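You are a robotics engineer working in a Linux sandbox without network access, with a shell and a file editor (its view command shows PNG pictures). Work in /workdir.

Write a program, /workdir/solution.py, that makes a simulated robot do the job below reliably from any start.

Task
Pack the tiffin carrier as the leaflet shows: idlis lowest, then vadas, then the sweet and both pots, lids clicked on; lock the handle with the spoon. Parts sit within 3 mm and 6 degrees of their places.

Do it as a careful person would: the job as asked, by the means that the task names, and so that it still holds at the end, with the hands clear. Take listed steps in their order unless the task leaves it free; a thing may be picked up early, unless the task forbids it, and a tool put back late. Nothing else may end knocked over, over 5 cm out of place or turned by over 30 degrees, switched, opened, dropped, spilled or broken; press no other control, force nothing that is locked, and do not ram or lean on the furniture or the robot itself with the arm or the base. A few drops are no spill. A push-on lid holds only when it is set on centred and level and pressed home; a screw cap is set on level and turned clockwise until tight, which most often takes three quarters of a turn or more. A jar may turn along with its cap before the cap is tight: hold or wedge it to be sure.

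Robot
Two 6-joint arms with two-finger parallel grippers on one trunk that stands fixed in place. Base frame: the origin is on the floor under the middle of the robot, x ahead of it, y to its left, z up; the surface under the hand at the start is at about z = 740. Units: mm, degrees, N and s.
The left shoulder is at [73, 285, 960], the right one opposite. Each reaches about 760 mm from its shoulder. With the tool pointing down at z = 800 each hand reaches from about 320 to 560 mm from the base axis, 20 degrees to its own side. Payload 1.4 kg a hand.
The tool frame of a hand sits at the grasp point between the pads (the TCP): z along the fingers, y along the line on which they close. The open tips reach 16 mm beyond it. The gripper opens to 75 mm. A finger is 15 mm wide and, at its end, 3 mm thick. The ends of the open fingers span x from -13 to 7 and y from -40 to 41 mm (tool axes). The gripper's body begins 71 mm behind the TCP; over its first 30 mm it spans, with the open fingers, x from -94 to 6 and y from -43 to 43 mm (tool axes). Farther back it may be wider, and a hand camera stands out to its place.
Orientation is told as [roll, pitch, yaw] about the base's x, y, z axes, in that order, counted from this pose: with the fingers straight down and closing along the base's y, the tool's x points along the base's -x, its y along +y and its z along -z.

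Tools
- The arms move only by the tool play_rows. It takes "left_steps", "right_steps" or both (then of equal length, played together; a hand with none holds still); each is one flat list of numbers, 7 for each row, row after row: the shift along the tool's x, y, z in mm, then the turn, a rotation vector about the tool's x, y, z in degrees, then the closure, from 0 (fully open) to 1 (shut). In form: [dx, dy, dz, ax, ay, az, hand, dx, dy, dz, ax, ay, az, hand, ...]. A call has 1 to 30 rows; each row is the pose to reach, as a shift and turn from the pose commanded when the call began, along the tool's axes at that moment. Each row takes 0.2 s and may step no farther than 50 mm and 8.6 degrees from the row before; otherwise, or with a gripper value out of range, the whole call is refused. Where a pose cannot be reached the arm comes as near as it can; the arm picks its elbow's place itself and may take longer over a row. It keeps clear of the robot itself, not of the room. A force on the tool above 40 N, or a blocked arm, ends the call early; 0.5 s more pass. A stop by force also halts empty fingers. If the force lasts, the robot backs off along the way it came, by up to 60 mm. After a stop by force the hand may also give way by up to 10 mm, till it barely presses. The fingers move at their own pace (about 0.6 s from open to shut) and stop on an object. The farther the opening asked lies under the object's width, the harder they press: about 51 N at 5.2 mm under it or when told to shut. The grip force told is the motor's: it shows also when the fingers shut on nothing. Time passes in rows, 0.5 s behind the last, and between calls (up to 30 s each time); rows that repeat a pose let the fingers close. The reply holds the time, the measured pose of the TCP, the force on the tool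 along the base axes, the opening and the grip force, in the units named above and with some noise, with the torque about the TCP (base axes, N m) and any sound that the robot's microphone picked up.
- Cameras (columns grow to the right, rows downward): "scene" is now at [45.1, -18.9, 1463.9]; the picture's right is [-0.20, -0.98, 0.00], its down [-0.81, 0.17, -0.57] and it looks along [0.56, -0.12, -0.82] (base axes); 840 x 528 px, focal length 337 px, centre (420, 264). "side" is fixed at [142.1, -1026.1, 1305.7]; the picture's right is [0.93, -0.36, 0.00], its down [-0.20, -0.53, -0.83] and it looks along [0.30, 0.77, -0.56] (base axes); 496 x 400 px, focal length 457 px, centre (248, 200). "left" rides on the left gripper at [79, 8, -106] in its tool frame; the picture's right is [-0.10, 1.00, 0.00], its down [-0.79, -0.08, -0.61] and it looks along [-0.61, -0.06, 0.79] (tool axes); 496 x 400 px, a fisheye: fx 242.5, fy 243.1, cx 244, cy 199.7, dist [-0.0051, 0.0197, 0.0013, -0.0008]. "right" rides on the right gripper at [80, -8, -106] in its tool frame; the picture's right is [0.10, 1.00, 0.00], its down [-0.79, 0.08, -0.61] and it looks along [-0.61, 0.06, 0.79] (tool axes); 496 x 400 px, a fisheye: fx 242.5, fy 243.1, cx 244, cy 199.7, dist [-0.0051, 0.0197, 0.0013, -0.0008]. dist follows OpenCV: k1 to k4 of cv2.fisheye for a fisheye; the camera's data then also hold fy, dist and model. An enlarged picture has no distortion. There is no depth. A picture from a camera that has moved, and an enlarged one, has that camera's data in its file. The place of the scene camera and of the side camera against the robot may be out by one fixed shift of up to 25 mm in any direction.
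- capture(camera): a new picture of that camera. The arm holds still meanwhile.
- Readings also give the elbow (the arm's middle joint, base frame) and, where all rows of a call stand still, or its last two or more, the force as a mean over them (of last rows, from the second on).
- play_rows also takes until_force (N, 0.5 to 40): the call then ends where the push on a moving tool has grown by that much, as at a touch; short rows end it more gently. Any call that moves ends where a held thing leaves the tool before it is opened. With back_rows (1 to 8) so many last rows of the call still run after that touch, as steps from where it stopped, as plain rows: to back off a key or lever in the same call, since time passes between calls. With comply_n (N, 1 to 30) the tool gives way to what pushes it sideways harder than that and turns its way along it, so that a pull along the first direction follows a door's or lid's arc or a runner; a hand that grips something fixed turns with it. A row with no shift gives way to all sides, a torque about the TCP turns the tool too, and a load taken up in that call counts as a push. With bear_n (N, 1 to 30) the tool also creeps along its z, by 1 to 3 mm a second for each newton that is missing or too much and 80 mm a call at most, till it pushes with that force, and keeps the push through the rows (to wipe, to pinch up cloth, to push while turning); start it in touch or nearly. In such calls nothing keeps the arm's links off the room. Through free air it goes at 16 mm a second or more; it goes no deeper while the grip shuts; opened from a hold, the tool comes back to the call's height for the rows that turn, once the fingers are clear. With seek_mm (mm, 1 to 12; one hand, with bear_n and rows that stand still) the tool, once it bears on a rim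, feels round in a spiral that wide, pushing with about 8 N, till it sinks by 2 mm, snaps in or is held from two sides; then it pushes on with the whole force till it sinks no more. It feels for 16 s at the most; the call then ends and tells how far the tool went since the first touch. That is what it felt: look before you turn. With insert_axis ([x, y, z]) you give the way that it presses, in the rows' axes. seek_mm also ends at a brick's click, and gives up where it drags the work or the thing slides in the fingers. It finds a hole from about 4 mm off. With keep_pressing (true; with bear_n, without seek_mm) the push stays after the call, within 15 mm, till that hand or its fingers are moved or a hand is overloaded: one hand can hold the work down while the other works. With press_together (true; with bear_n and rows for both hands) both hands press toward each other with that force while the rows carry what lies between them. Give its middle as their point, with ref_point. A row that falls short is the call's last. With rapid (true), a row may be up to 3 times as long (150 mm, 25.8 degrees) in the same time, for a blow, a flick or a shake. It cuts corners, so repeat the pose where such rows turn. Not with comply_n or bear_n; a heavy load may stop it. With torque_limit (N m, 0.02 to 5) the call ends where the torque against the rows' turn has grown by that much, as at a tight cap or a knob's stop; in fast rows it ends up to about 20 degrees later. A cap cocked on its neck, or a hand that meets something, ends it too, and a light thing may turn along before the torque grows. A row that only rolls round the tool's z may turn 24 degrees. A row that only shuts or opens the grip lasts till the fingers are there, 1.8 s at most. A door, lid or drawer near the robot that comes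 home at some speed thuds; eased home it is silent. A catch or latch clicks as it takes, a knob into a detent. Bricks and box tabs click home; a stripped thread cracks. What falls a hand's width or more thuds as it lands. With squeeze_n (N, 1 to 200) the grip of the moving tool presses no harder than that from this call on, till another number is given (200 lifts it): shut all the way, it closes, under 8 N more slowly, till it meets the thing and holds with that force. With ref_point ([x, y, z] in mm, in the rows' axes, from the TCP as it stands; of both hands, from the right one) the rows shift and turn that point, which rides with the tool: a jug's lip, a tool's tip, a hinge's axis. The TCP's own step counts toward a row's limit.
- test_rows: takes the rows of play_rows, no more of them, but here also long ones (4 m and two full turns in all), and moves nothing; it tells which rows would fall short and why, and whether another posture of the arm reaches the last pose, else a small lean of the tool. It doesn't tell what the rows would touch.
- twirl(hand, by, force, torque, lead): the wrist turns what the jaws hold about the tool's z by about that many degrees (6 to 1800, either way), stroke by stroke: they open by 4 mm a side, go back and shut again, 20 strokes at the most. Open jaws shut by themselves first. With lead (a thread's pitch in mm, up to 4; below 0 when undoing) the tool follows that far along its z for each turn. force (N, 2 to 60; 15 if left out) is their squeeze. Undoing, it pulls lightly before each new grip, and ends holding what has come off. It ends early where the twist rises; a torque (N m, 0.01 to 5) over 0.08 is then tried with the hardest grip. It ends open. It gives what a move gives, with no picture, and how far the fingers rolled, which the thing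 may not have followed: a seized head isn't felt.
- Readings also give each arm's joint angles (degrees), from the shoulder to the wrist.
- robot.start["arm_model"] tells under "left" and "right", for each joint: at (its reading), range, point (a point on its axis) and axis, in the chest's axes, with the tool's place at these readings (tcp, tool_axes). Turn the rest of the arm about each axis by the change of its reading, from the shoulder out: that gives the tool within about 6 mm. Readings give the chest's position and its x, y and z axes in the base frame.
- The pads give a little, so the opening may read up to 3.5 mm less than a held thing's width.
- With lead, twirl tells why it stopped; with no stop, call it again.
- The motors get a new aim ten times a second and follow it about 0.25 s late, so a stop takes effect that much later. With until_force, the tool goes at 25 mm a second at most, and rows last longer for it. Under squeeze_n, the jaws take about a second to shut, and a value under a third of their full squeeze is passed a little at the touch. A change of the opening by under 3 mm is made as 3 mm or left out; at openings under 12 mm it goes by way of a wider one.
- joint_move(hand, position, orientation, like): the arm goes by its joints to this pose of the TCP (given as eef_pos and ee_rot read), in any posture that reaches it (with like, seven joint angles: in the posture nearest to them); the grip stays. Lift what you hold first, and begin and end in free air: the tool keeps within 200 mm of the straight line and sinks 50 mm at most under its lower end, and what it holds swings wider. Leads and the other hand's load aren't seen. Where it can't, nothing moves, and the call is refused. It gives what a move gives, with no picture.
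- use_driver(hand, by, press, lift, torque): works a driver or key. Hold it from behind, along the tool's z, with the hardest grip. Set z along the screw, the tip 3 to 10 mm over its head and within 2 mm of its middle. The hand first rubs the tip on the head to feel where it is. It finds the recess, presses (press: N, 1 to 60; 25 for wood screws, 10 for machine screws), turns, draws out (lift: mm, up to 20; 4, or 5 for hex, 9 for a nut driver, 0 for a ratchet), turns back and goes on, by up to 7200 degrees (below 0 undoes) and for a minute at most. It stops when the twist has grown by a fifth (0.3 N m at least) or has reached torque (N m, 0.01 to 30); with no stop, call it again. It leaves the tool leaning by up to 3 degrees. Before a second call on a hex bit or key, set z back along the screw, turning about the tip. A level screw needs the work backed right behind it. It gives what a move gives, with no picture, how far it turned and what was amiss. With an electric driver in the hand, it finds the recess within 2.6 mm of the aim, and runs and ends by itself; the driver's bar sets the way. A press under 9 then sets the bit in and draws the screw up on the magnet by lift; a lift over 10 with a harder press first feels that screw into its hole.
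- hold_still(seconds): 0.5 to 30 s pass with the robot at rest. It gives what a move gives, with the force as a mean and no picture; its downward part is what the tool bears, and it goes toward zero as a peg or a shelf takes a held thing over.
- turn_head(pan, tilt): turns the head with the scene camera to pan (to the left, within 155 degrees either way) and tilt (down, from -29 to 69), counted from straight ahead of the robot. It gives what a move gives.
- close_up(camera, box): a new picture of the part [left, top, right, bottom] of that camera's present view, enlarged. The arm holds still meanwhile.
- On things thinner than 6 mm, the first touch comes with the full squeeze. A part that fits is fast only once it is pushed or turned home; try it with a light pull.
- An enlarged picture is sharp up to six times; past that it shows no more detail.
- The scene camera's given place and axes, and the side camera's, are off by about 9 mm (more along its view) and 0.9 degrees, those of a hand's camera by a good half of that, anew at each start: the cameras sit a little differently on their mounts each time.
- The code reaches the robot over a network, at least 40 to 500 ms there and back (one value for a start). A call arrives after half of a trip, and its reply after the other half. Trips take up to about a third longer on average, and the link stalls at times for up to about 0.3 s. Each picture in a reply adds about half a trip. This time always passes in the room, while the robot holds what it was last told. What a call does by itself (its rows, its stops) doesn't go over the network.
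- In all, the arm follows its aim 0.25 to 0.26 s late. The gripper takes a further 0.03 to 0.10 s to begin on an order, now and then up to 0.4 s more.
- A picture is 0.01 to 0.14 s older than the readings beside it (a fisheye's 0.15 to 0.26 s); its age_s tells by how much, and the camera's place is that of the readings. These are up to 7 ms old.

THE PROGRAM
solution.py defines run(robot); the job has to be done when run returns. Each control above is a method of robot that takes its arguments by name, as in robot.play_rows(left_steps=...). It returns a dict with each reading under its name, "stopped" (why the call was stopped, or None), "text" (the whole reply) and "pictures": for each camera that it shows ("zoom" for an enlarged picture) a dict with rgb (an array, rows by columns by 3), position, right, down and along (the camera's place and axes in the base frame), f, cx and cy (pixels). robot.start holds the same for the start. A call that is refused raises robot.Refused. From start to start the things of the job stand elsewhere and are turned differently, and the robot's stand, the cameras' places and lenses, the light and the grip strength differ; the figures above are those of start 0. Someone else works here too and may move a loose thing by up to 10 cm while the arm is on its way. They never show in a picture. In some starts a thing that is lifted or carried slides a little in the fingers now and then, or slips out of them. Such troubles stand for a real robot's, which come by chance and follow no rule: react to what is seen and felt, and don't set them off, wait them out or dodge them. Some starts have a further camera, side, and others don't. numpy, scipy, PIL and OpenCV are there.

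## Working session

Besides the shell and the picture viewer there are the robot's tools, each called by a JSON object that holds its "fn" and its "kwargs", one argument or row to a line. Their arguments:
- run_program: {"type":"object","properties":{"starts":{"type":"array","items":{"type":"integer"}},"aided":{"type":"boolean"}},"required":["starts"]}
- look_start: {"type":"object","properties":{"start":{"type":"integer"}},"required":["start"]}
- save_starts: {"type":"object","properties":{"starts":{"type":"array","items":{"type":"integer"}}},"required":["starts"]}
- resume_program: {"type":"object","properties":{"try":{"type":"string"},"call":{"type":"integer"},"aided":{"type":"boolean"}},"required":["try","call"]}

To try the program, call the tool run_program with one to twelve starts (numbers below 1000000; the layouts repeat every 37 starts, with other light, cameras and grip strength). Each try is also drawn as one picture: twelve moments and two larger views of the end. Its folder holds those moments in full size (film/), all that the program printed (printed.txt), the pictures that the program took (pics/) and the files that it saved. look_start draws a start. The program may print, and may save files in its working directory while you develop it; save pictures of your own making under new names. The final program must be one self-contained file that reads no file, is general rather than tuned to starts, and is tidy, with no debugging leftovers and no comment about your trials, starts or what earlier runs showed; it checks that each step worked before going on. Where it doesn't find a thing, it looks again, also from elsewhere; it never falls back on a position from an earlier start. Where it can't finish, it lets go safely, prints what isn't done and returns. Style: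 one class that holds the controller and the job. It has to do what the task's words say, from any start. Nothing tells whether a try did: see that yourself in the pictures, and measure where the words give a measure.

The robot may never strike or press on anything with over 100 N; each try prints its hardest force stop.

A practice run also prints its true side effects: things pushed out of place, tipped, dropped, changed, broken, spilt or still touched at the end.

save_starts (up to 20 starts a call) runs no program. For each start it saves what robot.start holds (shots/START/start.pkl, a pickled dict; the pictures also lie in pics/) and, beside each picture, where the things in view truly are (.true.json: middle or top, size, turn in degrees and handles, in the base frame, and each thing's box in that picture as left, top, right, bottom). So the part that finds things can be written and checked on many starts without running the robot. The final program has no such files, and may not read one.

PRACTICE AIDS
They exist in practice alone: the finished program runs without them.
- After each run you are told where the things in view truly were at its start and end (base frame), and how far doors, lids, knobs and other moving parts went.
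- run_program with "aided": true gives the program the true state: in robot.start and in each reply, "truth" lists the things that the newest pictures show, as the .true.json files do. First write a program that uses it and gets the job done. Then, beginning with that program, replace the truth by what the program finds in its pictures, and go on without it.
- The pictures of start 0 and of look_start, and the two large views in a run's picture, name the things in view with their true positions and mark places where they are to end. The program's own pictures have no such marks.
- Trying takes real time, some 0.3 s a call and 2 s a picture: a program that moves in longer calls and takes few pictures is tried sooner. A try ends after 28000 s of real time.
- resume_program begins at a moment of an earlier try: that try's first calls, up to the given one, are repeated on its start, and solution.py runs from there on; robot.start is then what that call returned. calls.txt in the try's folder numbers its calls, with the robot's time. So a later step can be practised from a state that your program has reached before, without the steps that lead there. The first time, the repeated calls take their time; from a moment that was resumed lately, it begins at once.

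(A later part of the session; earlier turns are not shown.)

View /tmp/m.png

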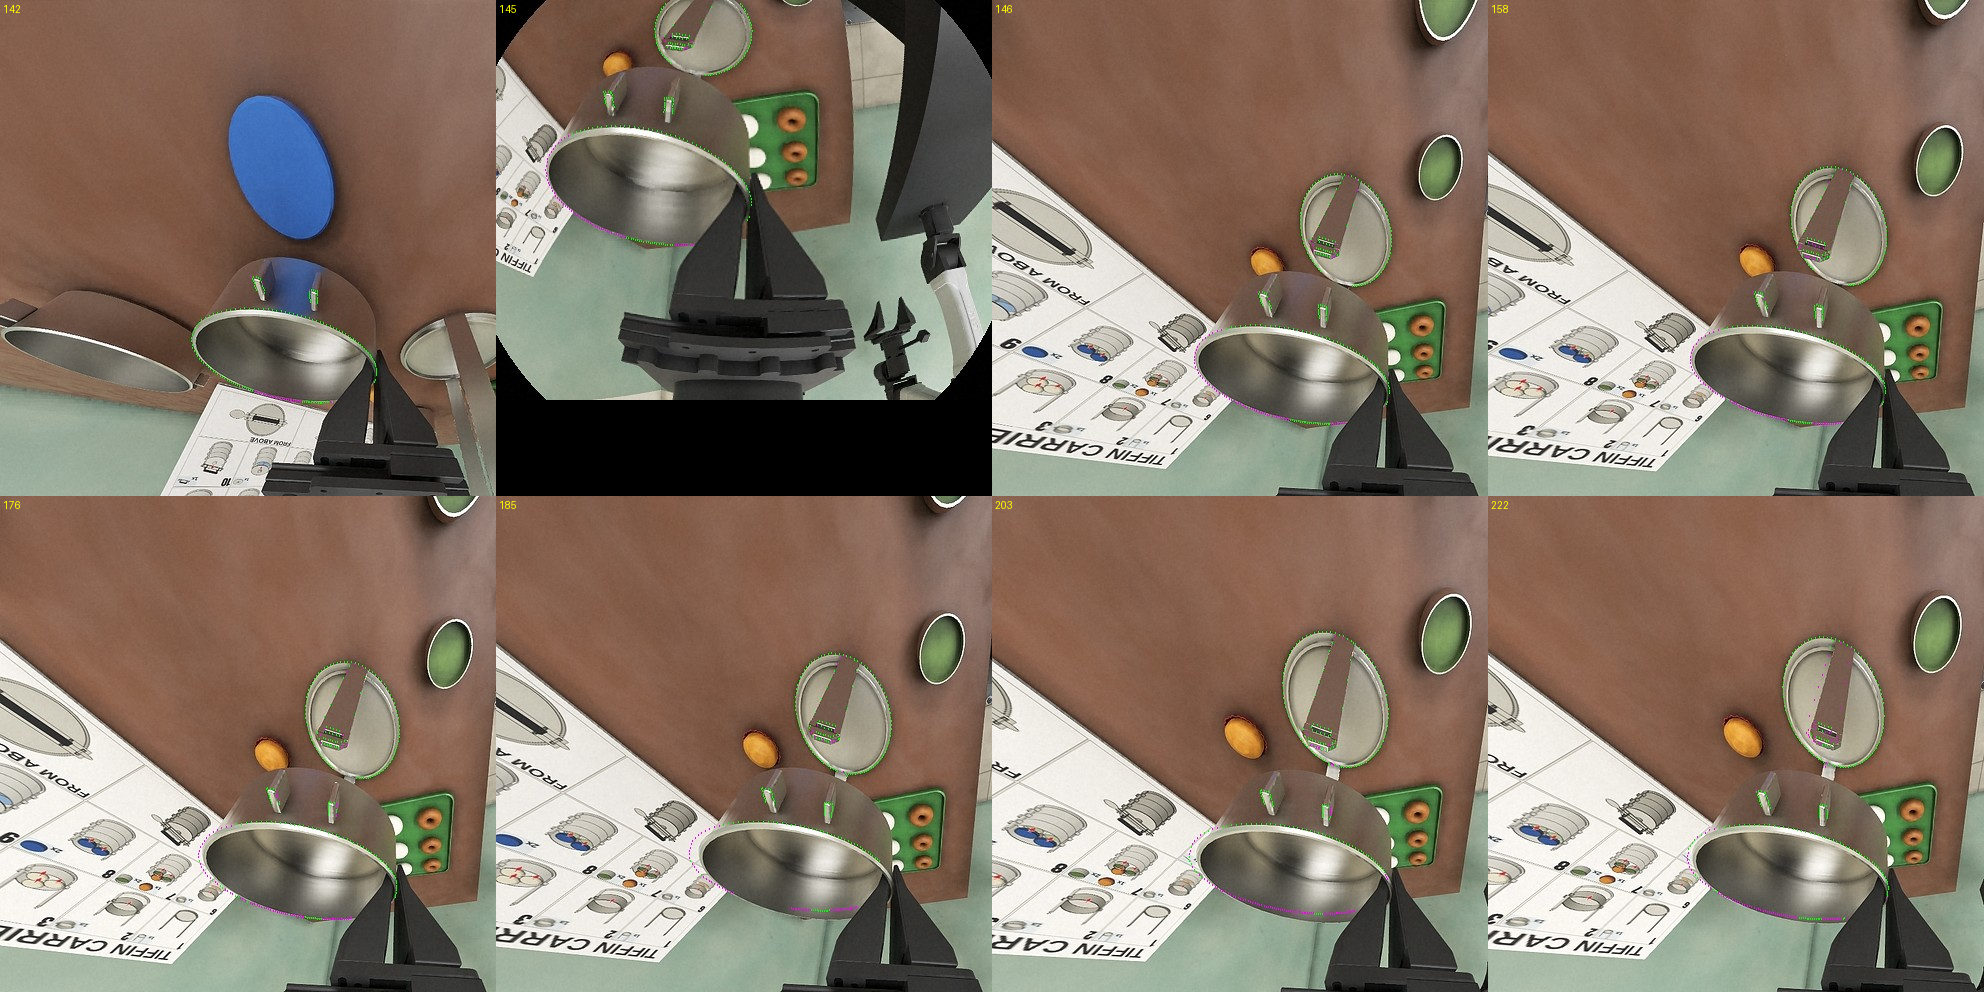

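```bash
cd /workdir; wc -l src/*.py; cat src/a_geometry.py src/b_shapes.py src/c_parts.py
```

```text
   183 src/a_geometry.py
   138 src/b_shapes.py
   140 src/c_parts.py
   158 src/d_match.py
    98 src/e_survey.py
   124 src/f_world.py
   260 src/g_control.py
   222 src/h_look.py
   270 src/i_carry.py
   480 src/j_job.py
  2073 total
"""Packs a three-tier tiffin carrier with two arms, in the order of its leaflet."""
from functools import partial
from itertools import product
from types import SimpleNamespace

import cv2
import numpy as np
from scipy import ndimage
from scipy.spatial import ConvexHull, cKDTree
from scipy.spatial.distance import cdist
from scipy.spatial.transform import Rotation

cv2.setNumThreads(1)

DEG = np.pi / 180
UP = np.array([0.0, 0.0, 1.0])


# ---------------------------------------------------------------- rigid motions (mm, degrees)

def turn(axis, angle):
    """Rotation matrix about coordinate axis 0, 1 or 2."""
    i, j = (axis + 1) % 3, (axis + 2) % 3
    R = np.eye(3)
    R[i, i] = R[j, j] = np.cos(angle * DEG)
    R[j, i] = np.sin(angle * DEG)
    R[i, j] = -R[j, i]
    return R


def pose(position=(0, 0, 0), rotation=None, yaw=0.0):
    T = np.eye(4)
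    T[:3, :3] = turn(2, yaw) if rotation is None else rotation
    T[:3, 3] = position
    return T


def inverse(T):
    return pose(-T[:3, :3].T @ T[:3, 3], T[:3, :3].T)


def moved(T, points):
    return np.asarray(points, float) @ T[:3, :3].T + T[:3, 3]


def shifted(T, by):
    return pose(T[:3, 3] + by, T[:3, :3])


def from_vector(v):
    return pose(v[:3], cv2.Rodrigues(np.asarray(v[3:6], float) * DEG)[0])


def to_vector(T):
    return np.r_[T[:3, 3], Rotation.from_matrix(T[:3, :3]).as_rotvec(degrees=True)]


def twists(T):
    """Columns: what small shifts and turns along T's own axes are in the outer frame."""
    R, (x, y, z) = T[:3, :3], T[:3, 3]
    A = np.zeros((6, 6))
    A[:3, :3] = A[3:, 3:] = R
    A[:3, 3:] = np.array([[0, -z, y], [z, 0, -x], [-y, x, 0]]) @ R * DEG
    return A


def unit(v):
    v = np.asarray(v, float)
    return v / np.maximum(np.linalg.norm(v, axis=-1, keepdims=True), 1e-9)


def heading(v):
    return np.arctan2(v[1], v[0]) / DEG


def along(angle):
    return np.array([np.cos(angle * DEG), np.sin(angle * DEG), 0.0])


def wrap(angle, period=360.0):
    return (angle + period / 2) % period - period / 2


def lean(T):
    return np.arccos(np.clip(T[2, 2], -1, 1)) / DEG


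# ---------------------------------------------------------------- an arm, counted from its shoulder

HANDS = ("left", "right")
SHOULDER = {"left": np.array([60.0, 300.0, 960.0]), "right": np.array([60.0, -300.0, 960.0])}
SHOULDER_OUT, UPPER_ARM, FOREARM, WRIST_LINK, FOREARM_BEND = 20.0, 264.0, 252.25, 74.0, 13.76
WRIST_TO_TCP = np.array([44.0, 0.0, 166.3])
TOOL_DOWN = np.diag([-1.0, 1.0, -1.0])
FULL_GAP = 75.0
# Joints: swing, shoulder, elbow, wrist pitch, wrist side tilt, roll.
JOINT_LOW = np.array([-140.0, -88.0, FOREARM_BEND + 4, -88.0, -88.0, -118.0])
JOINT_HIGH = np.array([140.0, 118.0, 175.0, 88.0, 88.0, 118.0])


def arm_chain(q):
    """The tool's pose, a point on each joint's axis, and the axes."""
    out, side = along(q[0]), along(q[0] + 90)
    rises = np.array([90 - q[1], 90 + FOREARM_BEND - q[1] - q[2], 90 - q[1] - q[2] - q[3]]) * DEG
    points = [0 * out, SHOULDER_OUT * out]
    for length, rise in zip((UPPER_ARM, FOREARM, WRIST_LINK), rises):
        points.append(points[-1] + length * (np.cos(rise) * out + np.sin(rise) * UP))
    link = turn(2, q[0]) @ turn(1, q[1] + q[2] + q[3] - 180)
    R = link @ turn(0, q[4]) @ TOOL_DOWN @ turn(2, q[5])
    return (pose(points[-1] + R @ WRIST_TO_TCP, R), np.array(points + points[-1:]),
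            np.array([UP, side, side, side, link[:, 0], R[:, 2]]))


def joints_for(T):
    """Joint angles for a tool pose; beyond reach the elbow's angle comes out below its range."""
    wrist = T[:3, 3] - T[:3, :3] @ WRIST_TO_TCP
    swing = heading(wrist)
    R = turn(2, -swing) @ T[:3, :3]
    tilt, side = np.arctan2(R[0, 2], -R[2, 2]) / DEG, np.arcsin(np.clip(R[1, 2], -1, 1)) / DEG
    roll = heading((turn(1, -tilt) @ turn(0, side) @ TOOL_DOWN).T @ R[:, 0])
    out = np.hypot(*wrist[:2]) - SHOULDER_OUT - WRIST_LINK * np.sin(tilt * DEG)
    up = wrist[2] + WRIST_LINK * np.cos(tilt * DEG)
    cosine = (out ** 2 + up ** 2 - UPPER_ARM ** 2 - FOREARM ** 2) / (2 * UPPER_ARM * FOREARM)
    bend = np.arccos(np.clip(cosine, -1, 1))
    shoulder = 90 - (np.arctan2(up, out) + np.arctan2(
        FOREARM * np.sin(bend), UPPER_ARM + FOREARM * np.cos(bend))) / DEG
    elbow = bend / DEG + FOREARM_BEND
    return np.array([swing, shoulder, elbow, 180 - tilt - shoulder - elbow, side, roll])


def joint_margin(q):
    return min((q - JOINT_LOW).min(), (JOINT_HIGH - q).min())


def aimed(yaw, tilt, side=0.0):
    """Tool axes: the fingers tilted from straight down toward the heading yaw, and sideways."""
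    return turn(2, yaw) @ turn(1, -tilt) @ turn(0, side) @ TOOL_DOWN


def to_polar(T):
    """A tool pose as azimuth, radius, height, yaw against the azimuth, tilt and side tilt."""
    R, azimuth = T[:3, :3] @ TOOL_DOWN, heading(T[:3, 3])
    return np.array([azimuth, np.hypot(*T[:2, 3]), T[2, 3], wrap(heading(R[:, 0]) - azimuth),
                     np.arcsin(R[2, 0]) / DEG, np.arctan2(R[2, 1], R[2, 2]) / DEG])


def from_polar(v):
    return pose(v[1] * along(v[0]) + v[2] * UP, aimed(v[0] + v[3], v[4], v[5]))


def steps_between(A, B, shift, angle):
    """How many steps of at most this shift and angle lead from one pose to another."""
    way = to_vector(inverse(A) @ B)
    return int(np.ceil(max(np.linalg.norm(way[:3]) / shift, np.linalg.norm(way[3:]) / angle, 1e-3)))


def blend(A, B, share):
    way = to_vector(inverse(A) @ B)
    return A @ from_vector(share * way)


# ---------------------------------------------------------------- cameras

def camera_pose(picture):
    return pose(picture["position"], np.c_[picture["right"], picture["down"], picture["along"]])


def project(lens, points):
    """Pixels of points given in the camera's axes."""
    p = np.atleast_2d(points)
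    if lens.get("model") == "fisheye":
        radius = np.maximum(np.hypot(p[:, 0], p[:, 1]), 1e-9)
        angle = np.arctan2(radius, p[:, 2])
        scale = angle * np.polyval(np.r_[lens["dist"][::-1], 1], angle ** 2) / radius
    else:
        scale = 1 / np.maximum(p[:, 2], 1e-3)
    return p[:, :2] * scale[:, None] * [lens["f"], lens.get("fy", lens["f"])] + [lens["cx"], lens["cy"]]


def sample(image, pixels):
    """Bilinear look-up at an (n, m, 2) array of pixel positions."""
    return cv2.remap(image, (pixels - 0.5).astype(np.float32), None, cv2.INTER_LINEAR,
                     borderMode=cv2.BORDER_REPLICATE)


# ---------------------------------------------------------------- shapes
# A part's origin lies under its middle. Its outline is what the cameras match: fixed edges, and
# convex "bodies" whose silhouette depends on the view. Its solids are what hides and collides.

# Colour directions in which a thing stands out against what lies round it.
BRIGHT, DARK, BLUE, ORANGE, YELLOW, EITHER = map(np.array, (
    (0.1, 0.4, 0.5), (-0.6, -0.3, -0.1), (-0.6, 0.0, 0.6), (0.8, -0.5, -0.3), (0.5, 0.6, -0.6), (0.0, 0.0, 0.0)))


def circle(radius, z, count=40, centre=(0, 0), stretch=1.0):
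    angles = np.arange(count) * 2 * np.pi / count
    return np.c_[centre[0] + stretch * radius * np.cos(angles), centre[1] + radius * np.sin(angles),
                 np.full(count, float(z))]


def lathe(profile, count=40):
    return np.vstack([circle(radius, z, count) for radius, z in profile])


def cushion(radius, height, shoulder):
    """Profile of a round cake; shoulder is the share of the radius that curves."""
    angles = np.linspace(-1, 1, 13) * np.pi / 2
    return list(zip(radius * (1 - shoulder + shoulder * np.cos(angles)), height / 2 * (1 + np.sin(angles))))


def box(xs, ys, zs):
    return np.array(list(product(xs, ys, zs)), float)


def rectangle(x0, x1, y0, y1, z):
    return np.array([[x0, y0, z], [x1, y0, z], [x1, y1, z], [x0, y1, z]], float)


def face(corners, tone=BRIGHT, normal=UP, hole=False, skip=(), weight=1.0):
    """Edges round a flat convex face, as rows: start, end, outward, facing, tone, weight."""
    corners = np.asarray(corners, float)
    ends = np.roll(corners, -1, axis=0)
    outward = unit(np.cross(ends - corners, normal))
    outward *= np.sign(((corners - corners.mean(0)) * outward).sum(1))[:, None] * (-1 if hole else 1)
    rows = np.c_[corners, ends, outward, np.tile(np.r_[normal, tone, weight], (len(corners), 1))]
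    return np.delete(rows, list(skip), axis=0)


def half_turned(rows):
    """Points or edges, turned by half a turn about z."""
    signs = np.r_[np.tile([-1, -1, 1], 4), 1, 1, 1, 1]
    return rows * signs[:rows.shape[1]]


def both_ends(items):
    return items + [half_turned(item) for item in items]


def wall(inner, outer, z0, z1, count=20):
    rings = [circle(r, z, count) for r in (inner, outer) for z in (z0, z1)]
    return [np.array([ring[(i + k) % count] for ring in rings for k in (0, 1)]) for i in range(count)]


def planes_of(corners, count=22):
    """A convex solid as a fixed number of half-spaces."""
    planes = np.unique(ConvexHull(corners).equations.round(3), axis=0)
    return np.resize(planes, (max(count, len(planes)), 4))


def skin_of(corners, step=4.0):
    """Points all over a convex solid's surface."""
    points = []
    for a, b, c in corners[ConvexHull(corners).simplices]:
        n = int(max(np.linalg.norm(b - a), np.linalg.norm(c - a), np.linalg.norm(c - b)) / step) + 1
        u, v = np.tril_indices(n + 1)
        points.append(a + np.outer(u - v, b - a) / n + np.outer(v, c - a) / n)
    points = np.vstack([corners] + points)
    return points[np.unique((points / (0.6 * step)).round(), axis=0, return_index=True)[1]]


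def moved_planes(T, planes):
    normals = planes[..., :3] @ T[:3, :3].T
    return np.concatenate([normals, (planes[..., 3] - normals @ T[:3, 3])[..., None]], -1)


# ---------------------------------------------------------------- the gripper, in the tool's axes
# One finger is given with its pad at y = 0; the other is its mirror image.

FINGER_SECTIONS = [box((back, 6.5), (0, thick), (z,)) for z, back, thick in (
    (15, -5.4, 2.8), (-11.6, -28.8, 7.6), (-26, -41, 13.6), (-40, -57, 19.5), (-50, -95, 22.5), (-68, -95, 24))]
FINGER = [np.vstack(pair) for pair in zip(FINGER_SECTIONS, FINGER_SECTIONS[1:])]
PALM = [box((-94, 6), (-43, 43), (-68, -84)), box((-94, -72), (-20, 20), (-83, -105)),
        np.vstack([circle(29, z, 12, (-44, 0)) for z in (-83, -205)])]
CAMERA_ARM = [box((-16, 75), (-12, 12), (-125, -108)), box((68, 106), (-22, 22), (-136, -98))]
FINGER_PLANES, PALM_PLANES = (np.array([planes_of(solid) for solid in solids]) for solids in (FINGER, PALM))
MIRROR = np.array([1, -1, 1])


def gripper_planes(gap):
    finger = moved_planes(pose((0, gap / 2, 0)), FINGER_PLANES)
    return np.concatenate([finger, finger * np.r_[MIRROR, 1], PALM_PLANES])


def gripper_corners(gap):
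    finger = np.vstack(FINGER_SECTIONS) + [0, gap / 2, 0]
    return np.vstack([finger, finger * MIRROR] + PALM + CAMERA_ARM)


def finger_outline(gap):
    """The edges of the fingers that their own camera sees sharply."""
    tip, knee, root = [5.25, 2.79, 14.04], [5.31, 7.64, -13.2], [5.19, 22.3, -48.17]
    pad, corner, back = [4.47, 0.25, 14.84], [-8.26, -0.28, 11.44], [-42.4, 1.54, -26.94]
    rows = np.array([np.r_[a, b, outward, 0, 0, 0, DARK, 1] for a, b, outward in (
        (tip, knee, (0, 1, 0)), (knee, root, (0, 1, 0)), (pad, corner, (0, -1, 0)), (corner, back, (0, -1, 0)),
        (tip, pad, UP))])
    rows[:, [1, 4]] += gap / 2
    return SimpleNamespace(edges=np.vstack([rows, rows * np.r_[np.tile(MIRROR, 4), 1, 1, 1, 1]]), bodies=[], growth=0.1)


class DistanceField:
    """How far points are from a set of convex solids, up to a range."""
    RANGE = 40.0

    def __init__(self, solids, step):
        corners = np.vstack(solids)
        self.low, self.high, self.step = corners.min(0) - self.RANGE, corners.max(0) + self.RANGE, step
        grid = np.stack(np.meshgrid(*map(np.arange, self.low, self.high + step, [step] * 3), indexing="ij"), -1)
        planes = np.array([planes_of(solid) for solid in solids])
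        flat = np.array([(planes[..., :3] @ layer.reshape(-1, 3).T + planes[..., 3:]).max(1).min(0)
                         for layer in grid]).reshape(grid.shape[:3])
        self.values = np.where(flat > 0, np.maximum(flat, (ndimage.distance_transform_edt(flat > 0) - 1) * step), flat)

    def nearest(self, points):
        points = points[((points > self.low) & (points < self.high)).all(1)]
        return ndimage.map_coordinates(self.values, ((points - self.low) / self.step).T, order=1).min(initial=self.RANGE)


GRIPPER_SKIN = np.vstack([skin_of(solid, 12) for solid in PALM + CAMERA_ARM + [
    np.vstack(FINGER_SECTIONS[::3]) * [1, side, 1] + [0, side * FULL_GAP / 4, 0] for side in (-1, 1)]])
BALL = unit([point for point in box(*[np.linspace(-1, 1, 5)] * 3) if np.abs(point).max() == 1])
FINGERTIPS = np.vstack([skin_of(FINGER[0], 1.5) * side for side in (1, MIRROR)])


# ---------------------------------------------------------------- the parts of the carrier and the things round it

TABLE = 740.0
TIN_HEIGHT, TIN_PITCH, TIN_FLOOR, BASE_FLOOR = 52.0, 46.0, 2.5, 4.0
UPRIGHT_X, UPRIGHT_TOP = 61.0, 186.0
CAP_SEAT, LID_SEAT, HANDLE_SEAT, SPOON_SEAT = 22.0, 142.0, 166.0, 168.5
SOFT = 6.0  # newtons that food may be squeezed with
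SPOON_HOME, SPOON_TIP, SPOON_NECK = 18.6, 97.0, -53.0
# Places in a tin, whose x runs from upright to upright.
BACK, FRONT_LEFT, FRONT_RIGHT = np.array([[0, 30, TIN_FLOOR], [-26, -15, TIN_FLOOR], [26, -15, TIN_FLOOR]])


def marked(colour, height, *patches, yaws=(0,), ignored=(), inland=12):
    """What a thing shows from above: patches of a colour at a height, to be tried at these turns."""
    return SimpleNamespace(colour=colour, height=height, patches=patches, yaws=yaws, ignored=ignored, inland=inland)


def part(solids, mark, count=1, period=0, edges=(), bodies=(), skin=None, grips=(), width=0.0, opening=0.0,
         least_gap=None, squeeze=40.0, growth=0.35, pinch=None):
    """period: degrees after which it looks the same (0: round). width, opening and squeeze belong to its grips."""
    corners = np.vstack(solids)
    if pinch is not None:
        grips = [pinch.grip(tilt, side, 0) for tilt in (0, 10, 18, 26, 32, 38, 44, 50, 54)
                 for side in range(-pinch.side, pinch.side + 1, 4)]
    skin = np.vstack([skin_of(solid) for solid in solids]) if skin is None else skin
    return SimpleNamespace(
        planes=np.array([planes_of(solid) for solid in solids]), mark=mark, count=count, period=period,
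        edges=np.vstack(list(edges) + [np.zeros((0, 16))]), bodies=bodies, skin=skin, grips=list(grips),
        width=width, least_gap=width - 7 if least_gap is None else least_gap, opening=opening,
        squeeze=squeeze, growth=growth, pinch=pinch, height=corners[:, 2].max(),
        radius=np.hypot(*corners[:, :2].T).max(), breadth=corners[:, 1].max(),
        spun=period and len(mark.yaws) == 1,
        footprint=corners[ConvexHull(corners[:, :2]).vertices] * [1, 1, 0])


def grip(point, pad, yaw, tilt, side=0.0):
    """The tool's pose that brings the pads' point (x, z) to a point of a part."""
    R = aimed(yaw, tilt, side)
    return pose(point - R @ [pad[0], 0, pad[1]], R)


def pinched(height, pad, play, side=0):
    """How a round thing is held: at a height, by a point of the pads give or take, and how far askew at most."""
    return SimpleNamespace(play=play, side=side,
                           grip=lambda tilt, askew, off: grip(height * UP, (pad[0] + off, pad[1]), 0, tilt, askew))


def frame_shape():
    inner, outer, half, head, shoulder = UPRIGHT_X - 1.35, UPRIGHT_X + 1.35, 8.6, 4.9, 179.4
    upright = np.vstack([box((inner, outer), (-half, half), (8, shoulder)), box((inner, outer), (-head, head), (UPRIGHT_TOP,))])
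    top = [face(rectangle(inner, outer, -head, head, UPRIGHT_TOP), skip=[0, 2], weight=3)]
    for sign, x in ((-1, inner), (1, outer)):
        slope = [[inner, sign * head, UPRIGHT_TOP], [outer, sign * head, UPRIGHT_TOP],
                 [outer, sign * half, shoulder], [inner, sign * half, shoulder]]
        eye = [[x, -5.1, 170.7], [x, 5.1, 170.7], [x, 5.1, 177.1], [x, -5.1, 177.1]]
        top += [face(slope, EITHER, unit([0, sign * (UPRIGHT_TOP - shoulder), half - head]), skip=[0, 2], weight=2),
                face(eye, EITHER, np.array([sign, 0, 0]), weight=2)]
    return part(both_ends([upright]) + [lathe([(62, 0), (62, 2)], 20)], marked("steel", 4, circle(61, 0)), period=180,
                edges=[face(circle(62.6, 3.6))] + both_ends(top), bodies=[(b, EITHER, 0.4) for b in both_ends([upright])],
                skin=np.vstack([skin_of(b) for b in both_ends([upright])] + [circle(62.6, 4, 60)]),
                grips=[grip(np.array([UPRIGHT_X, 0, 165]), (-3, 2), yaw, tilt)
                       for yaw in (90, -90, 0, 180) for tilt in (0, 15, 30, 42, 54)],
                width=17, least_gap=-1, opening=42)


def tin_shape():
    lugs = both_ends([box((57, 67), (y - 1.5, y + 1.5), (30, 43)) for y in (-11.35, 11.35)])
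    tops = both_ends([face(rectangle(60, 67.2, y - 1.6, y + 1.6, 43), skip=[3], weight=2) for y in (-11.35, 11.35)])
    rings = [circle(56.9, z, 110 if z > 45 else 60) for z in (TIN_HEIGHT, 42, 31, 20, 8)]
    return part(wall(56.5, 57, 0, 50) + [lathe([(56, 0), (56, 1)], 20)], marked("steel", TIN_HEIGHT, circle(56, 0)), count=3, period=180, edges=tops,
                bodies=[(lathe([(57.75, 49.6), (57.45, TIN_HEIGHT)]), BRIGHT, 1)],
                skin=np.vstack(rings + [skin_of(lug, 6) for lug in lugs]),
                grips=[grip(57 * along(at) + TIN_HEIGHT * UP, (-8, -7), at + way, tilt)
                       for at in (40, 55, 70, 80, 90, 100, 110, 125, 140) for way in (90, -90)
                       for tilt in (0, 12, 22, 32, 42, 52, 60)],
                width=3, least_gap=-1, opening=26)


def handle_shape():
    bar = lathe([(6.1, -45.7), (7.1, -44.2), (7.1, 44.2), (6.1, 45.7)], 16)[:, ::-1] + 42 * UP
    slot = face(rectangle(UPRIGHT_X - 2.5, UPRIGHT_X + 2.5, -9.4, 9.4, 4.6), hole=True, weight=2)
    return part([box((-69, 69), (-13.7, 13.7), (0, 3)), lathe([(7, -46), (7, 46)], 12)[:, ::-1] + 42 * UP],
                marked("black", 42, rectangle(-44, 44, -6, 6, 0), yaws=range(0, 180, 5)), period=180,
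                edges=[face(rectangle(-69.1, 69.1, -13.8, 13.8, 4.6))] + both_ends([slot]), bodies=[(bar, DARK, 0.7)],
                grips=[grip(42 * UP, (-2, 5), 0, tilt, side) for tilt in (0, 10, 20, 30, 40) for side in (0, -15, 15)],
                width=14, opening=40)


def spoon_shape():
    stem = np.array([[SPOON_NECK, -4.1], [91, -4.1], [SPOON_TIP, -2], [SPOON_TIP, 2], [91, 4.1], [SPOON_NECK, 4.1]])
    bowl = np.vstack([circle(15 * np.cos(a), 5.9 + 1.7 * np.sin(a), 32, (-74.8, 0), 22 / 15) for a in (-0.8, 0, 0.8)])
    return part([box((SPOON_NECK, SPOON_TIP), (-4, 4), (3, 5)), np.vstack([circle(14, z, 16, (-75, 0), 1.5) for z in (2, 5)])],
                marked("steel", 16, np.c_[stem, np.zeros(6)], circle(14, 0, 16, (-75, 0), 1.5), yaws=range(0, 360, 5)),
                period=360,
                edges=[face(np.c_[stem, np.full(6, 5.4)], skip=[5])], bodies=[(bowl, BRIGHT, 0.7)],
                grips=[grip(np.array([-25, 0, 3.5]), (1, 13), yaw, tilt) for yaw in (0, 180) for tilt in (0, 10, 20, 30)],
                width=8, opening=30)


def cake_shape(radius, height, shoulder, colour, tone):
    return part([lathe([(radius - 3, 3), (radius - 3, height - 4)], 16)], marked(colour, height / 2, circle(radius - 3, 0)),
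                count=3, bodies=[(lathe(cushion(radius, height, shoulder)), tone, 1)],
                skin=lathe(cushion(radius, height, shoulder)[4::2], 32),
                pinch=pinched(11, (1.5, 12.5), 1.5, 8), width=47.2, opening=64, squeeze=SOFT, growth=0.4)


def leaflet_shape():
    sheet = np.vstack([box((0, 8), (-215, 215), (0,)), box((150, 200), (-215, 215), (0, 265))])
    foot = marked("steel", 0, rectangle(0, 50, -213, 213, 0), yaws=range(-60, 61, 4),
                  ignored=[rectangle(40, 90, -250, 250, 0)], inland=60)
    return part([sheet], foot, period=360, skin=skin_of(sheet, 14))


SHAPES = {
    "frame": frame_shape(), "tin": tin_shape(), "handle": handle_shape(), "spoon": spoon_shape(),
    "idli": cake_shape(23.8, 23, 0.54, "steel", BRIGHT), "vada": cake_shape(23.8, 21, 0.48, "fried", ORANGE),
    "lid": part([lathe([(57, 0), (57, 6)], 20), lathe([(10, 6), (10, 23)], 12)], marked("steel", 8, circle(57, 0)),
                edges=[face(circle(58.3, 7.5)), face(circle(11.1, 23.7, 16), EITHER)],
                skin=np.vstack([circle(r, 7.5, int(r * 1.4)) for r in (58, 45, 32, 20)] + [lathe([(11, 15), (11, 24)], 16)]),
                pinch=pinched(16.5, (1, 11), 0), width=22, opening=48),
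    "pot": part([lathe([(20, 0), (20, 28)], 16)], marked("chutney", 26, circle(16, 0)), count=2,
                edges=[face(circle(21.6, 29.6))], skin=lathe([(21, 10), (21, 20), (21, 30)], 32),
                pinch=pinched(23, (0, 10), 4.5), width=42, opening=60, squeeze=12),
    "cap": part([lathe([(22, 0), (22, 9)], 16)], marked("blue", 8, circle(21, 0)), count=2,
                bodies=[(lathe([(23.7, 0), (23.7, 9.7), (22.9, 10.5)]), BLUE, 1)],
                skin=np.vstack([lathe([(23.3, 1), (23.3, 10)], 32), circle(12, 10, 12)]),
                pinch=pinched(5.5, (1.5, 13), 3), width=46, opening=64, squeeze=8),
    "laddoo": part([lathe([(19, 3), (19, 27)], 16)], marked("orange", 26, circle(16, 0)),
                   bodies=[(lathe([(19.5, 14), (20, 19), (19.3, 25.5), (14.5, 30.5), (8, 35.5)]), YELLOW, 1)],
                   skin=lathe([(21, 6), (23.5, 16), (19.5, 25), (10, 35)], 32),
                   pinch=pinched(16, (1, 10.5), 2.5), width=46.8, opening=64, squeeze=SOFT, growth=0.5),
    "tray": part([box((-88, 88), (-130, 130), (0, 2))], marked("green", 8, rectangle(-86, 86, -128, 128, 0), yaws=range(0, 180, 5)),
                 period=180,
                 skin=np.vstack([skin_of(box(xs, ys, (10, 11)), 8) for xs, ys in (
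                     ((-88, -84), (-130, 130)), ((84, 88), (-130, 130)), ((-88, 88), (-130, -126)), ((-88, 88), (126, 130)))])),
    "rest": part([box((-62, 62), (-17, 17), (0, 5))], None, count=0),
    "leaflet": leaflet_shape(),
}
```

```bash
cd /workdir; cat src/d_match.py src/f_world.py
```

```text
# ---------------------------------------------------------------- matching outlines to pictures

def smoothed(picture):
    return dict(picture, image=cv2.GaussianBlur(picture["rgb"].astype(np.float32), (0, 0), 0.8))


def outline_points(shape, eye, count):
    """Points on a shape's outline as seen from eye: places, tangents, outward ways, tones, weights."""
    edges = shape.edges
    facing = (unit(eye - edges[:, :3]) * edges[:, 9:12]).sum(1)
    rows = [edges[(facing > 0.1) | ~edges[:, 9:12].any(1)]]
    for corners, tone, weight in shape.bodies:
        rays = corners - eye
        sight = unit(rays.mean(0))
        across = unit(np.cross(sight, (0.3, 0.5, 0.1)))
        flat = np.c_[rays @ across, rays @ np.cross(sight, across)] / np.maximum(rays @ sight, 1)[:, None]
        ring = corners[cv2.convexHull((flat * 1000).astype(np.float32), returnPoints=False)[:, 0]]
        ends = np.roll(ring, -1, axis=0)
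        outward = unit(np.cross(ends - ring, ring - eye))
        outward *= np.sign(((ring - corners.mean(0)) * outward).sum(1))[:, None]
        rows.append(np.c_[ring, ends, outward, np.tile(np.r_[0, 0, 0, tone, weight], (len(ring), 1))])
    rows = np.vstack(rows)
    if not len(rows):
        return np.zeros((0, 13))
    ways = rows[:, 3:6] - rows[:, :3]
    lengths = np.linalg.norm(np.cross(ways, unit(rows[:, :3] - eye)), axis=1) * rows[:, 15] + 1e-6
    total = np.cumsum(lengths)
    at = (np.arange(count) + 0.5) / count * total[-1]
    i = np.searchsorted(total, at)
    share = 1 - (total[i] - at) / lengths[i]
    return np.c_[rows[i, :3] + share[:, None] * ways[i], unit(ways[i]), rows[i, 6:9], rows[i, 12:]]


def hidden(eye, points, solids):
    """Which points lie behind one of the solids (an array of half-space sets)."""
    if not len(solids) or not len(points):
        return np.zeros(len(points), bool)
    rays = points - eye
    slope = solids[..., :3] @ rays.T
    slope[np.abs(slope) < 1e-9] = 1e-9
    cut = -(solids[..., :3] @ eye + solids[..., 3])[..., None] / slope
    enters = np.where(slope < 0, cut, 0).max(1)
    leaves = np.where(slope > 0, cut, 1).min(1)
    return (np.minimum(leaves, 1 - 3 / np.linalg.norm(rays, axis=1)) > enters).any(0)


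def outline_in_view(lens, shape, T, solids, count):
    """The visible outline of a shape at pose T in the camera's axes; solids are in these axes too."""
    rows = outline_points(shape, inverse(T)[:3, 3], count)
    points = moved(T, rows[:, :3])
    pixels = project(lens, points)
    height, width = lens["rgb"].shape[:2]
    seen = (pixels > 3).all(1) & (pixels < (width - 3, height - 3)).all(1) & (points[:, 2] > 15)
    if lens.get("model") == "fisheye":
        seen &= np.hypot(pixels[:, 0] - lens["cx"], pixels[:, 1] - lens["cy"]) < 1.08 * lens["f"]
    seen[seen] = ~hidden(np.zeros(3), points[seen], solids)
    rows, points, pixels = rows[seen], points[seen], pixels[seen]
    slopes = np.stack([project(lens, points + 0.01 * axis) - pixels for axis in T[:3, :3].T], 2) * 100
    tangents = unit(np.einsum("nij,nj->ni", slopes, rows[:, 3:6]))
    normals = tangents[:, ::-1] * [1, -1]
    normals *= np.where(np.einsum("ni,nij,nj->n", normals, slopes, rows[:, 6:9]) < 0, -1, 1)[:, None]
    motion = np.concatenate([slopes, np.cross(rows[:, None, :3], slopes) * DEG], 2)
    return SimpleNamespace(points=rows[:, :3], pixels=pixels, normals=normals, tangents=tangents,
                           tones=rows[:, 9:12], motion=motion, share=len(rows) / count,
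                           jacobian=np.einsum("ni,nij->nj", normals, motion),
                           scale=lens["f"] / np.linalg.norm(points, axis=1).mean() if len(rows) else 1.0)


def contrast(fall, tones):
    """How strongly the colour falls off in the expected way; fall is (n, m, 3)."""
    return np.where(tones.any(1)[:, None], np.einsum("nmc,nc->nm", fall, tones),
                    0.5 * np.linalg.norm(fall, axis=2))


def edge_candidates(image, line, reach, keep=4):
    """For each outline point the best edges along its normal: their offsets and strengths."""
    offsets = np.arange(-reach - 2, reach + 3.0)
    rays = line.pixels[:, None] + offsets[None, :, None] * line.normals[:, None]
    profile = sum(sample(image, rays + k * line.tangents[:, None]) for k in (-1.5, 0, 1.5)) / 3
    g = contrast(-np.gradient(profile, axis=1), line.tones)
    before, here, after = g[:, 1:-3], g[:, 2:-2], g[:, 3:-1]
    peak = (here >= before) & (here > after) & (here > 0.8)
    strength = np.where(peak, here ** 2 / (here ** 2 + 12.0), 0)
    fine = offsets[2:-2] + np.where(peak, 0.5 * (after - before) / np.maximum(2 * here - before - after, 1e-6), 0)
    best = np.argsort(-strength * (1.5 - np.abs(fine) / (reach + 1)), axis=1)[:, :keep]
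    return np.take_along_axis(fine, best, 1), np.take_along_axis(strength, best, 1)


def likely_shifts(image, line, spread, keep):
    """Shifts of the whole outline in the picture, within three sigmas, where it fits best."""
    reach = 3 * np.sqrt(np.linalg.eigvalsh(spread)[-1])
    step = max(1.5, reach / 16)
    steps = np.arange(-np.ceil(reach / step), np.ceil(reach / step) + 1) * step
    shifts = np.stack(np.meshgrid(steps, steps), 2).reshape(-1, 2)
    smooth = cv2.GaussianBlur(image, (0, 0), 0.4 * step)
    pick = slice(None, None, max(1, len(line.pixels) // 90))
    at, across = line.pixels[pick, None] + shifts, 0.6 * step * line.normals[pick, None]
    g = np.maximum(contrast(sample(smooth, at - across) - sample(smooth, at + across), line.tones[pick]), 0)
    score = (g / (g + 12)).mean(0) - 0.006 * np.einsum("ni,ij,nj->n", shifts, np.linalg.inv(spread), shifts)
    grid = score.reshape(len(steps), -1)
    peaks = np.flatnonzero(grid == ndimage.maximum_filter(grid, 3))
    peaks = peaks[np.argsort(-score[peaks])][:keep]
    return shifts[peaks], step


def refine(lens, shape, T, prior, solids, change, width, count):
    """Fits a small change of the pose T to the edges, from a first guess that is good to width pixels.

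    A seventh unknown lets the whole outline grow a little, as glare and shade make it do.
    """
    stiffness = np.linalg.inv(np.pad(prior, (0, 1)) + np.diag([0] * 6 + [shape.growth ** 2]))
    change = np.r_[change, 0]
    for stage in range(3):
        line = outline_in_view(lens, shape, T @ from_vector(change), solids, count)
        if len(line.pixels) < 12:
            return None
        finest = max(0.7, 0.22 * line.scale)
        width = max(width, finest)
        offsets, strengths = edge_candidates(lens["image"], line, int(2.5 * width + 3))
        noise = (0.4 + 0.16 * line.scale) ** 2 * max(1, len(offsets) / 16)
        start, J = change * ([1] * 6 + [0]), np.c_[line.jacobian, np.full(len(offsets), line.scale)]
        for sigma in np.geomspace(width, finest if stage == 2 else max(finest, width / 2.5), 7):
            misses = offsets - (J @ (change - start))[:, None]
            odds = strengths * np.exp(-0.5 * (misses / sigma) ** 2)
            shares = odds / (odds.sum(1, keepdims=True) + 0.15)
            H = (J.T * shares.sum(1)) @ J / noise
            change = change + np.linalg.solve(H + stiffness, J.T @ (shares * misses).sum(1) / noise - stiffness @ change)
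        width = sigma
    support = (strengths * np.exp(-0.5 * (misses / (1.5 * finest)) ** 2)).max(1)
    return SimpleNamespace(change=change[:6], score=support.mean(), line=line, support=support,
                           information=H[:6, :6] - np.outer(H[6, :6], H[6, :6]) / (H[6, 6] + stiffness[6, 6]),
                           surprise=change @ stiffness @ change)


def glance(lens, shape, T):
    """How well a shape fits just as it is posed."""
    line = outline_in_view(lens, shape, T, (), 220)
    if len(line.pixels) < 12:
        return 0.0
    offsets, strengths = edge_candidates(lens["image"], line, int(3 * line.scale) + 2)
    return (strengths * np.exp(-0.5 * (offsets / (0.5 + line.scale)) ** 2)).max(1).mean()


def match(lens, shape, T, prior, solids, count=220):
    """The best fit of a shape near the pose T (camera's axes), given that pose's covariance."""
    line = outline_in_view(lens, shape, T, solids, count)
    if len(line.pixels) < 12:
        return None
    motion = line.motion.mean(0)
    spread = motion @ prior @ motion.T + 0.5 * np.eye(2)
    gain = prior @ motion.T @ np.linalg.inv(spread)
    rest = np.einsum("ni,ij,nj->n", line.jacobian, prior - gain @ motion @ prior, line.jacobian)
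    shifts, step = likely_shifts(lens["image"], line, spread, 3)
    width = min(np.sqrt(rest.mean() + 0.5 * step ** 2), 14)
    fits = [refine(lens, shape, T, prior, solids, gain @ shift, width, count) for shift in shifts]
    return max(filter(None, fits), key=lambda fit: fit.score - 0.006 * fit.surprise, default=None)


# ---------------------------------------------------------------- what is known, and how well

class Body:
    """Something with a pose that is known against its parent (None: the robot's base)."""
    size = 6

    def __init__(self, local, parent=None, kind=None):
        self.local, self.parent, self.kind, self.shape = local, parent, kind, SHAPES.get(kind)
        self.slots = None

    @property
    def pose(self):
        return self.local if self.parent is None else self.parent.pose @ self.local

    @property
    def position(self):
        return self.pose[:3, 3]

    def motions(self):
        return twists(self.pose)

    def correct(self, change):
        self.local = self.local @ from_vector(change)


class Arm(Body):
    """A tool whose joints are off their readings by a lasting and a passing error each."""
    size = 12
    OFFSET = np.array([1.0, 2.2, 2.4, 2.7, 1.5, 2.0])
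    PLAY = np.array([0.15, 0.15, 0.12, 0.2, 0.2, 0.15])
    PLAY_RANGE, PLAY_STROKE = 150.0, 30.0

    def __init__(self, shoulder):
        super().__init__(np.eye(4), shoulder)
        self.errors, self.read, self.gap = np.zeros(12), np.zeros(6), FULL_GAP

    @property
    def offsets(self):
        return self.errors[:6] + self.errors[6:]

    def motions(self):
        _, points, axes = arm_chain(self.read + self.offsets)
        return twists(self.parent.pose) @ np.tile(np.c_[np.cross(points, axes) * DEG, axes].T, 2)

    def correct(self, change=0.0):
        self.errors += change
        self.local = arm_chain(self.read + self.offsets)[0]


class Estimate:
    """One Kalman filter over the arms' errors, the cameras' mounts and the poses of all things."""

    def __init__(self):
        self.bodies, self.covariance = [], np.zeros((0, 0))

    def add(self, body, sigmas):
        body.slots = slice(len(self.covariance), len(self.covariance) + body.size)
        self.covariance = np.pad(self.covariance, (0, body.size))
        self.bodies.append(body)
        self.loosen(body, sigmas)
        return body

    def loosen(self, body, sigmas):
        self.covariance[body.slots, body.slots] += np.diag(np.square(sigmas, dtype=float))

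    def jacobian(self, body, against):
        """How the state moves a body against another one, in the first body's axes."""
        J = np.zeros((6, len(self.covariance)))
        for link, sign in ((body, 1), (against, -1)):
            while link is not None:
                J[:, link.slots] += sign * link.motions()
                link = link.parent
        return twists(inverse(body.pose)) @ J

    def spread(self, body, against):
        J = self.jacobian(body, against)
        return J @ self.covariance @ J.T + 1e-6 * np.eye(6)

    def update(self, body, against, change, information):
        """Takes in that the body's pose against the other is best changed so, by this much evidence."""
        link, spread = self.covariance @ self.jacobian(body, against).T, self.spread(body, against)
        step = link @ np.linalg.solve(spread, change)
        self.covariance -= link @ np.linalg.solve(np.eye(6) + information @ spread, information) @ link.T
        self.covariance = (self.covariance + self.covariance.T) / 2
        for each in self.bodies:
            each.correct(step[each.slots])

    def constrain(self, body, against, local, sigmas):
        """Takes in that the body has about this pose against the other."""
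        information, spread = np.diag(1 / np.square(sigmas, dtype=float)), self.spread(body, against)
        miss = to_vector(inverse(body.pose) @ (local if against is None else against.pose @ local))
        self.update(body, against, np.linalg.solve(np.eye(6) + spread @ information, spread @ information @ miss),
                    information)

    def transform(self, slots, rows):
        self.covariance[slots] = rows @ self.covariance
        self.covariance[:, slots] = self.covariance @ rows.T

    def put(self, body, local, sigmas, parent=None):
        """Forgets what was known of the body and starts anew from this pose."""
        self.covariance[body.slots] = self.covariance[:, body.slots] = 0
        body.local, body.parent = local, parent
        self.loosen(body, sigmas)

    def rename(self, body, symmetry):
        """Counts a symmetric body's pose from other axes."""
        self.transform(body.slots, twists(inverse(symmetry)) @ np.eye(len(self.covariance))[body.slots])
        body.local = body.local @ symmetry

    def attach(self, body, parent):
        """From now on the body moves with this parent."""
        self.transform(body.slots, self.jacobian(body, parent))
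        body.local, body.parent = body.pose if parent is None else inverse(parent.pose) @ body.pose, parent

    def move_arm(self, arm, read):
        """New joint readings: the farther the joints went, the more their passing errors change."""
        keep = np.exp(-np.abs(read - arm.read).sum() / arm.PLAY_RANGE - np.abs(read - arm.read) / arm.PLAY_STROKE)
        keep = np.r_[np.ones(6), keep]
        self.transform(arm.slots, np.eye(len(self.covariance))[arm.slots] * keep[:, None])
        self.loosen(arm, np.r_[np.zeros(6), arm.PLAY] * np.sqrt(1 - keep ** 2))
        arm.read, arm.errors = read, arm.errors * keep
        arm.correct()
```

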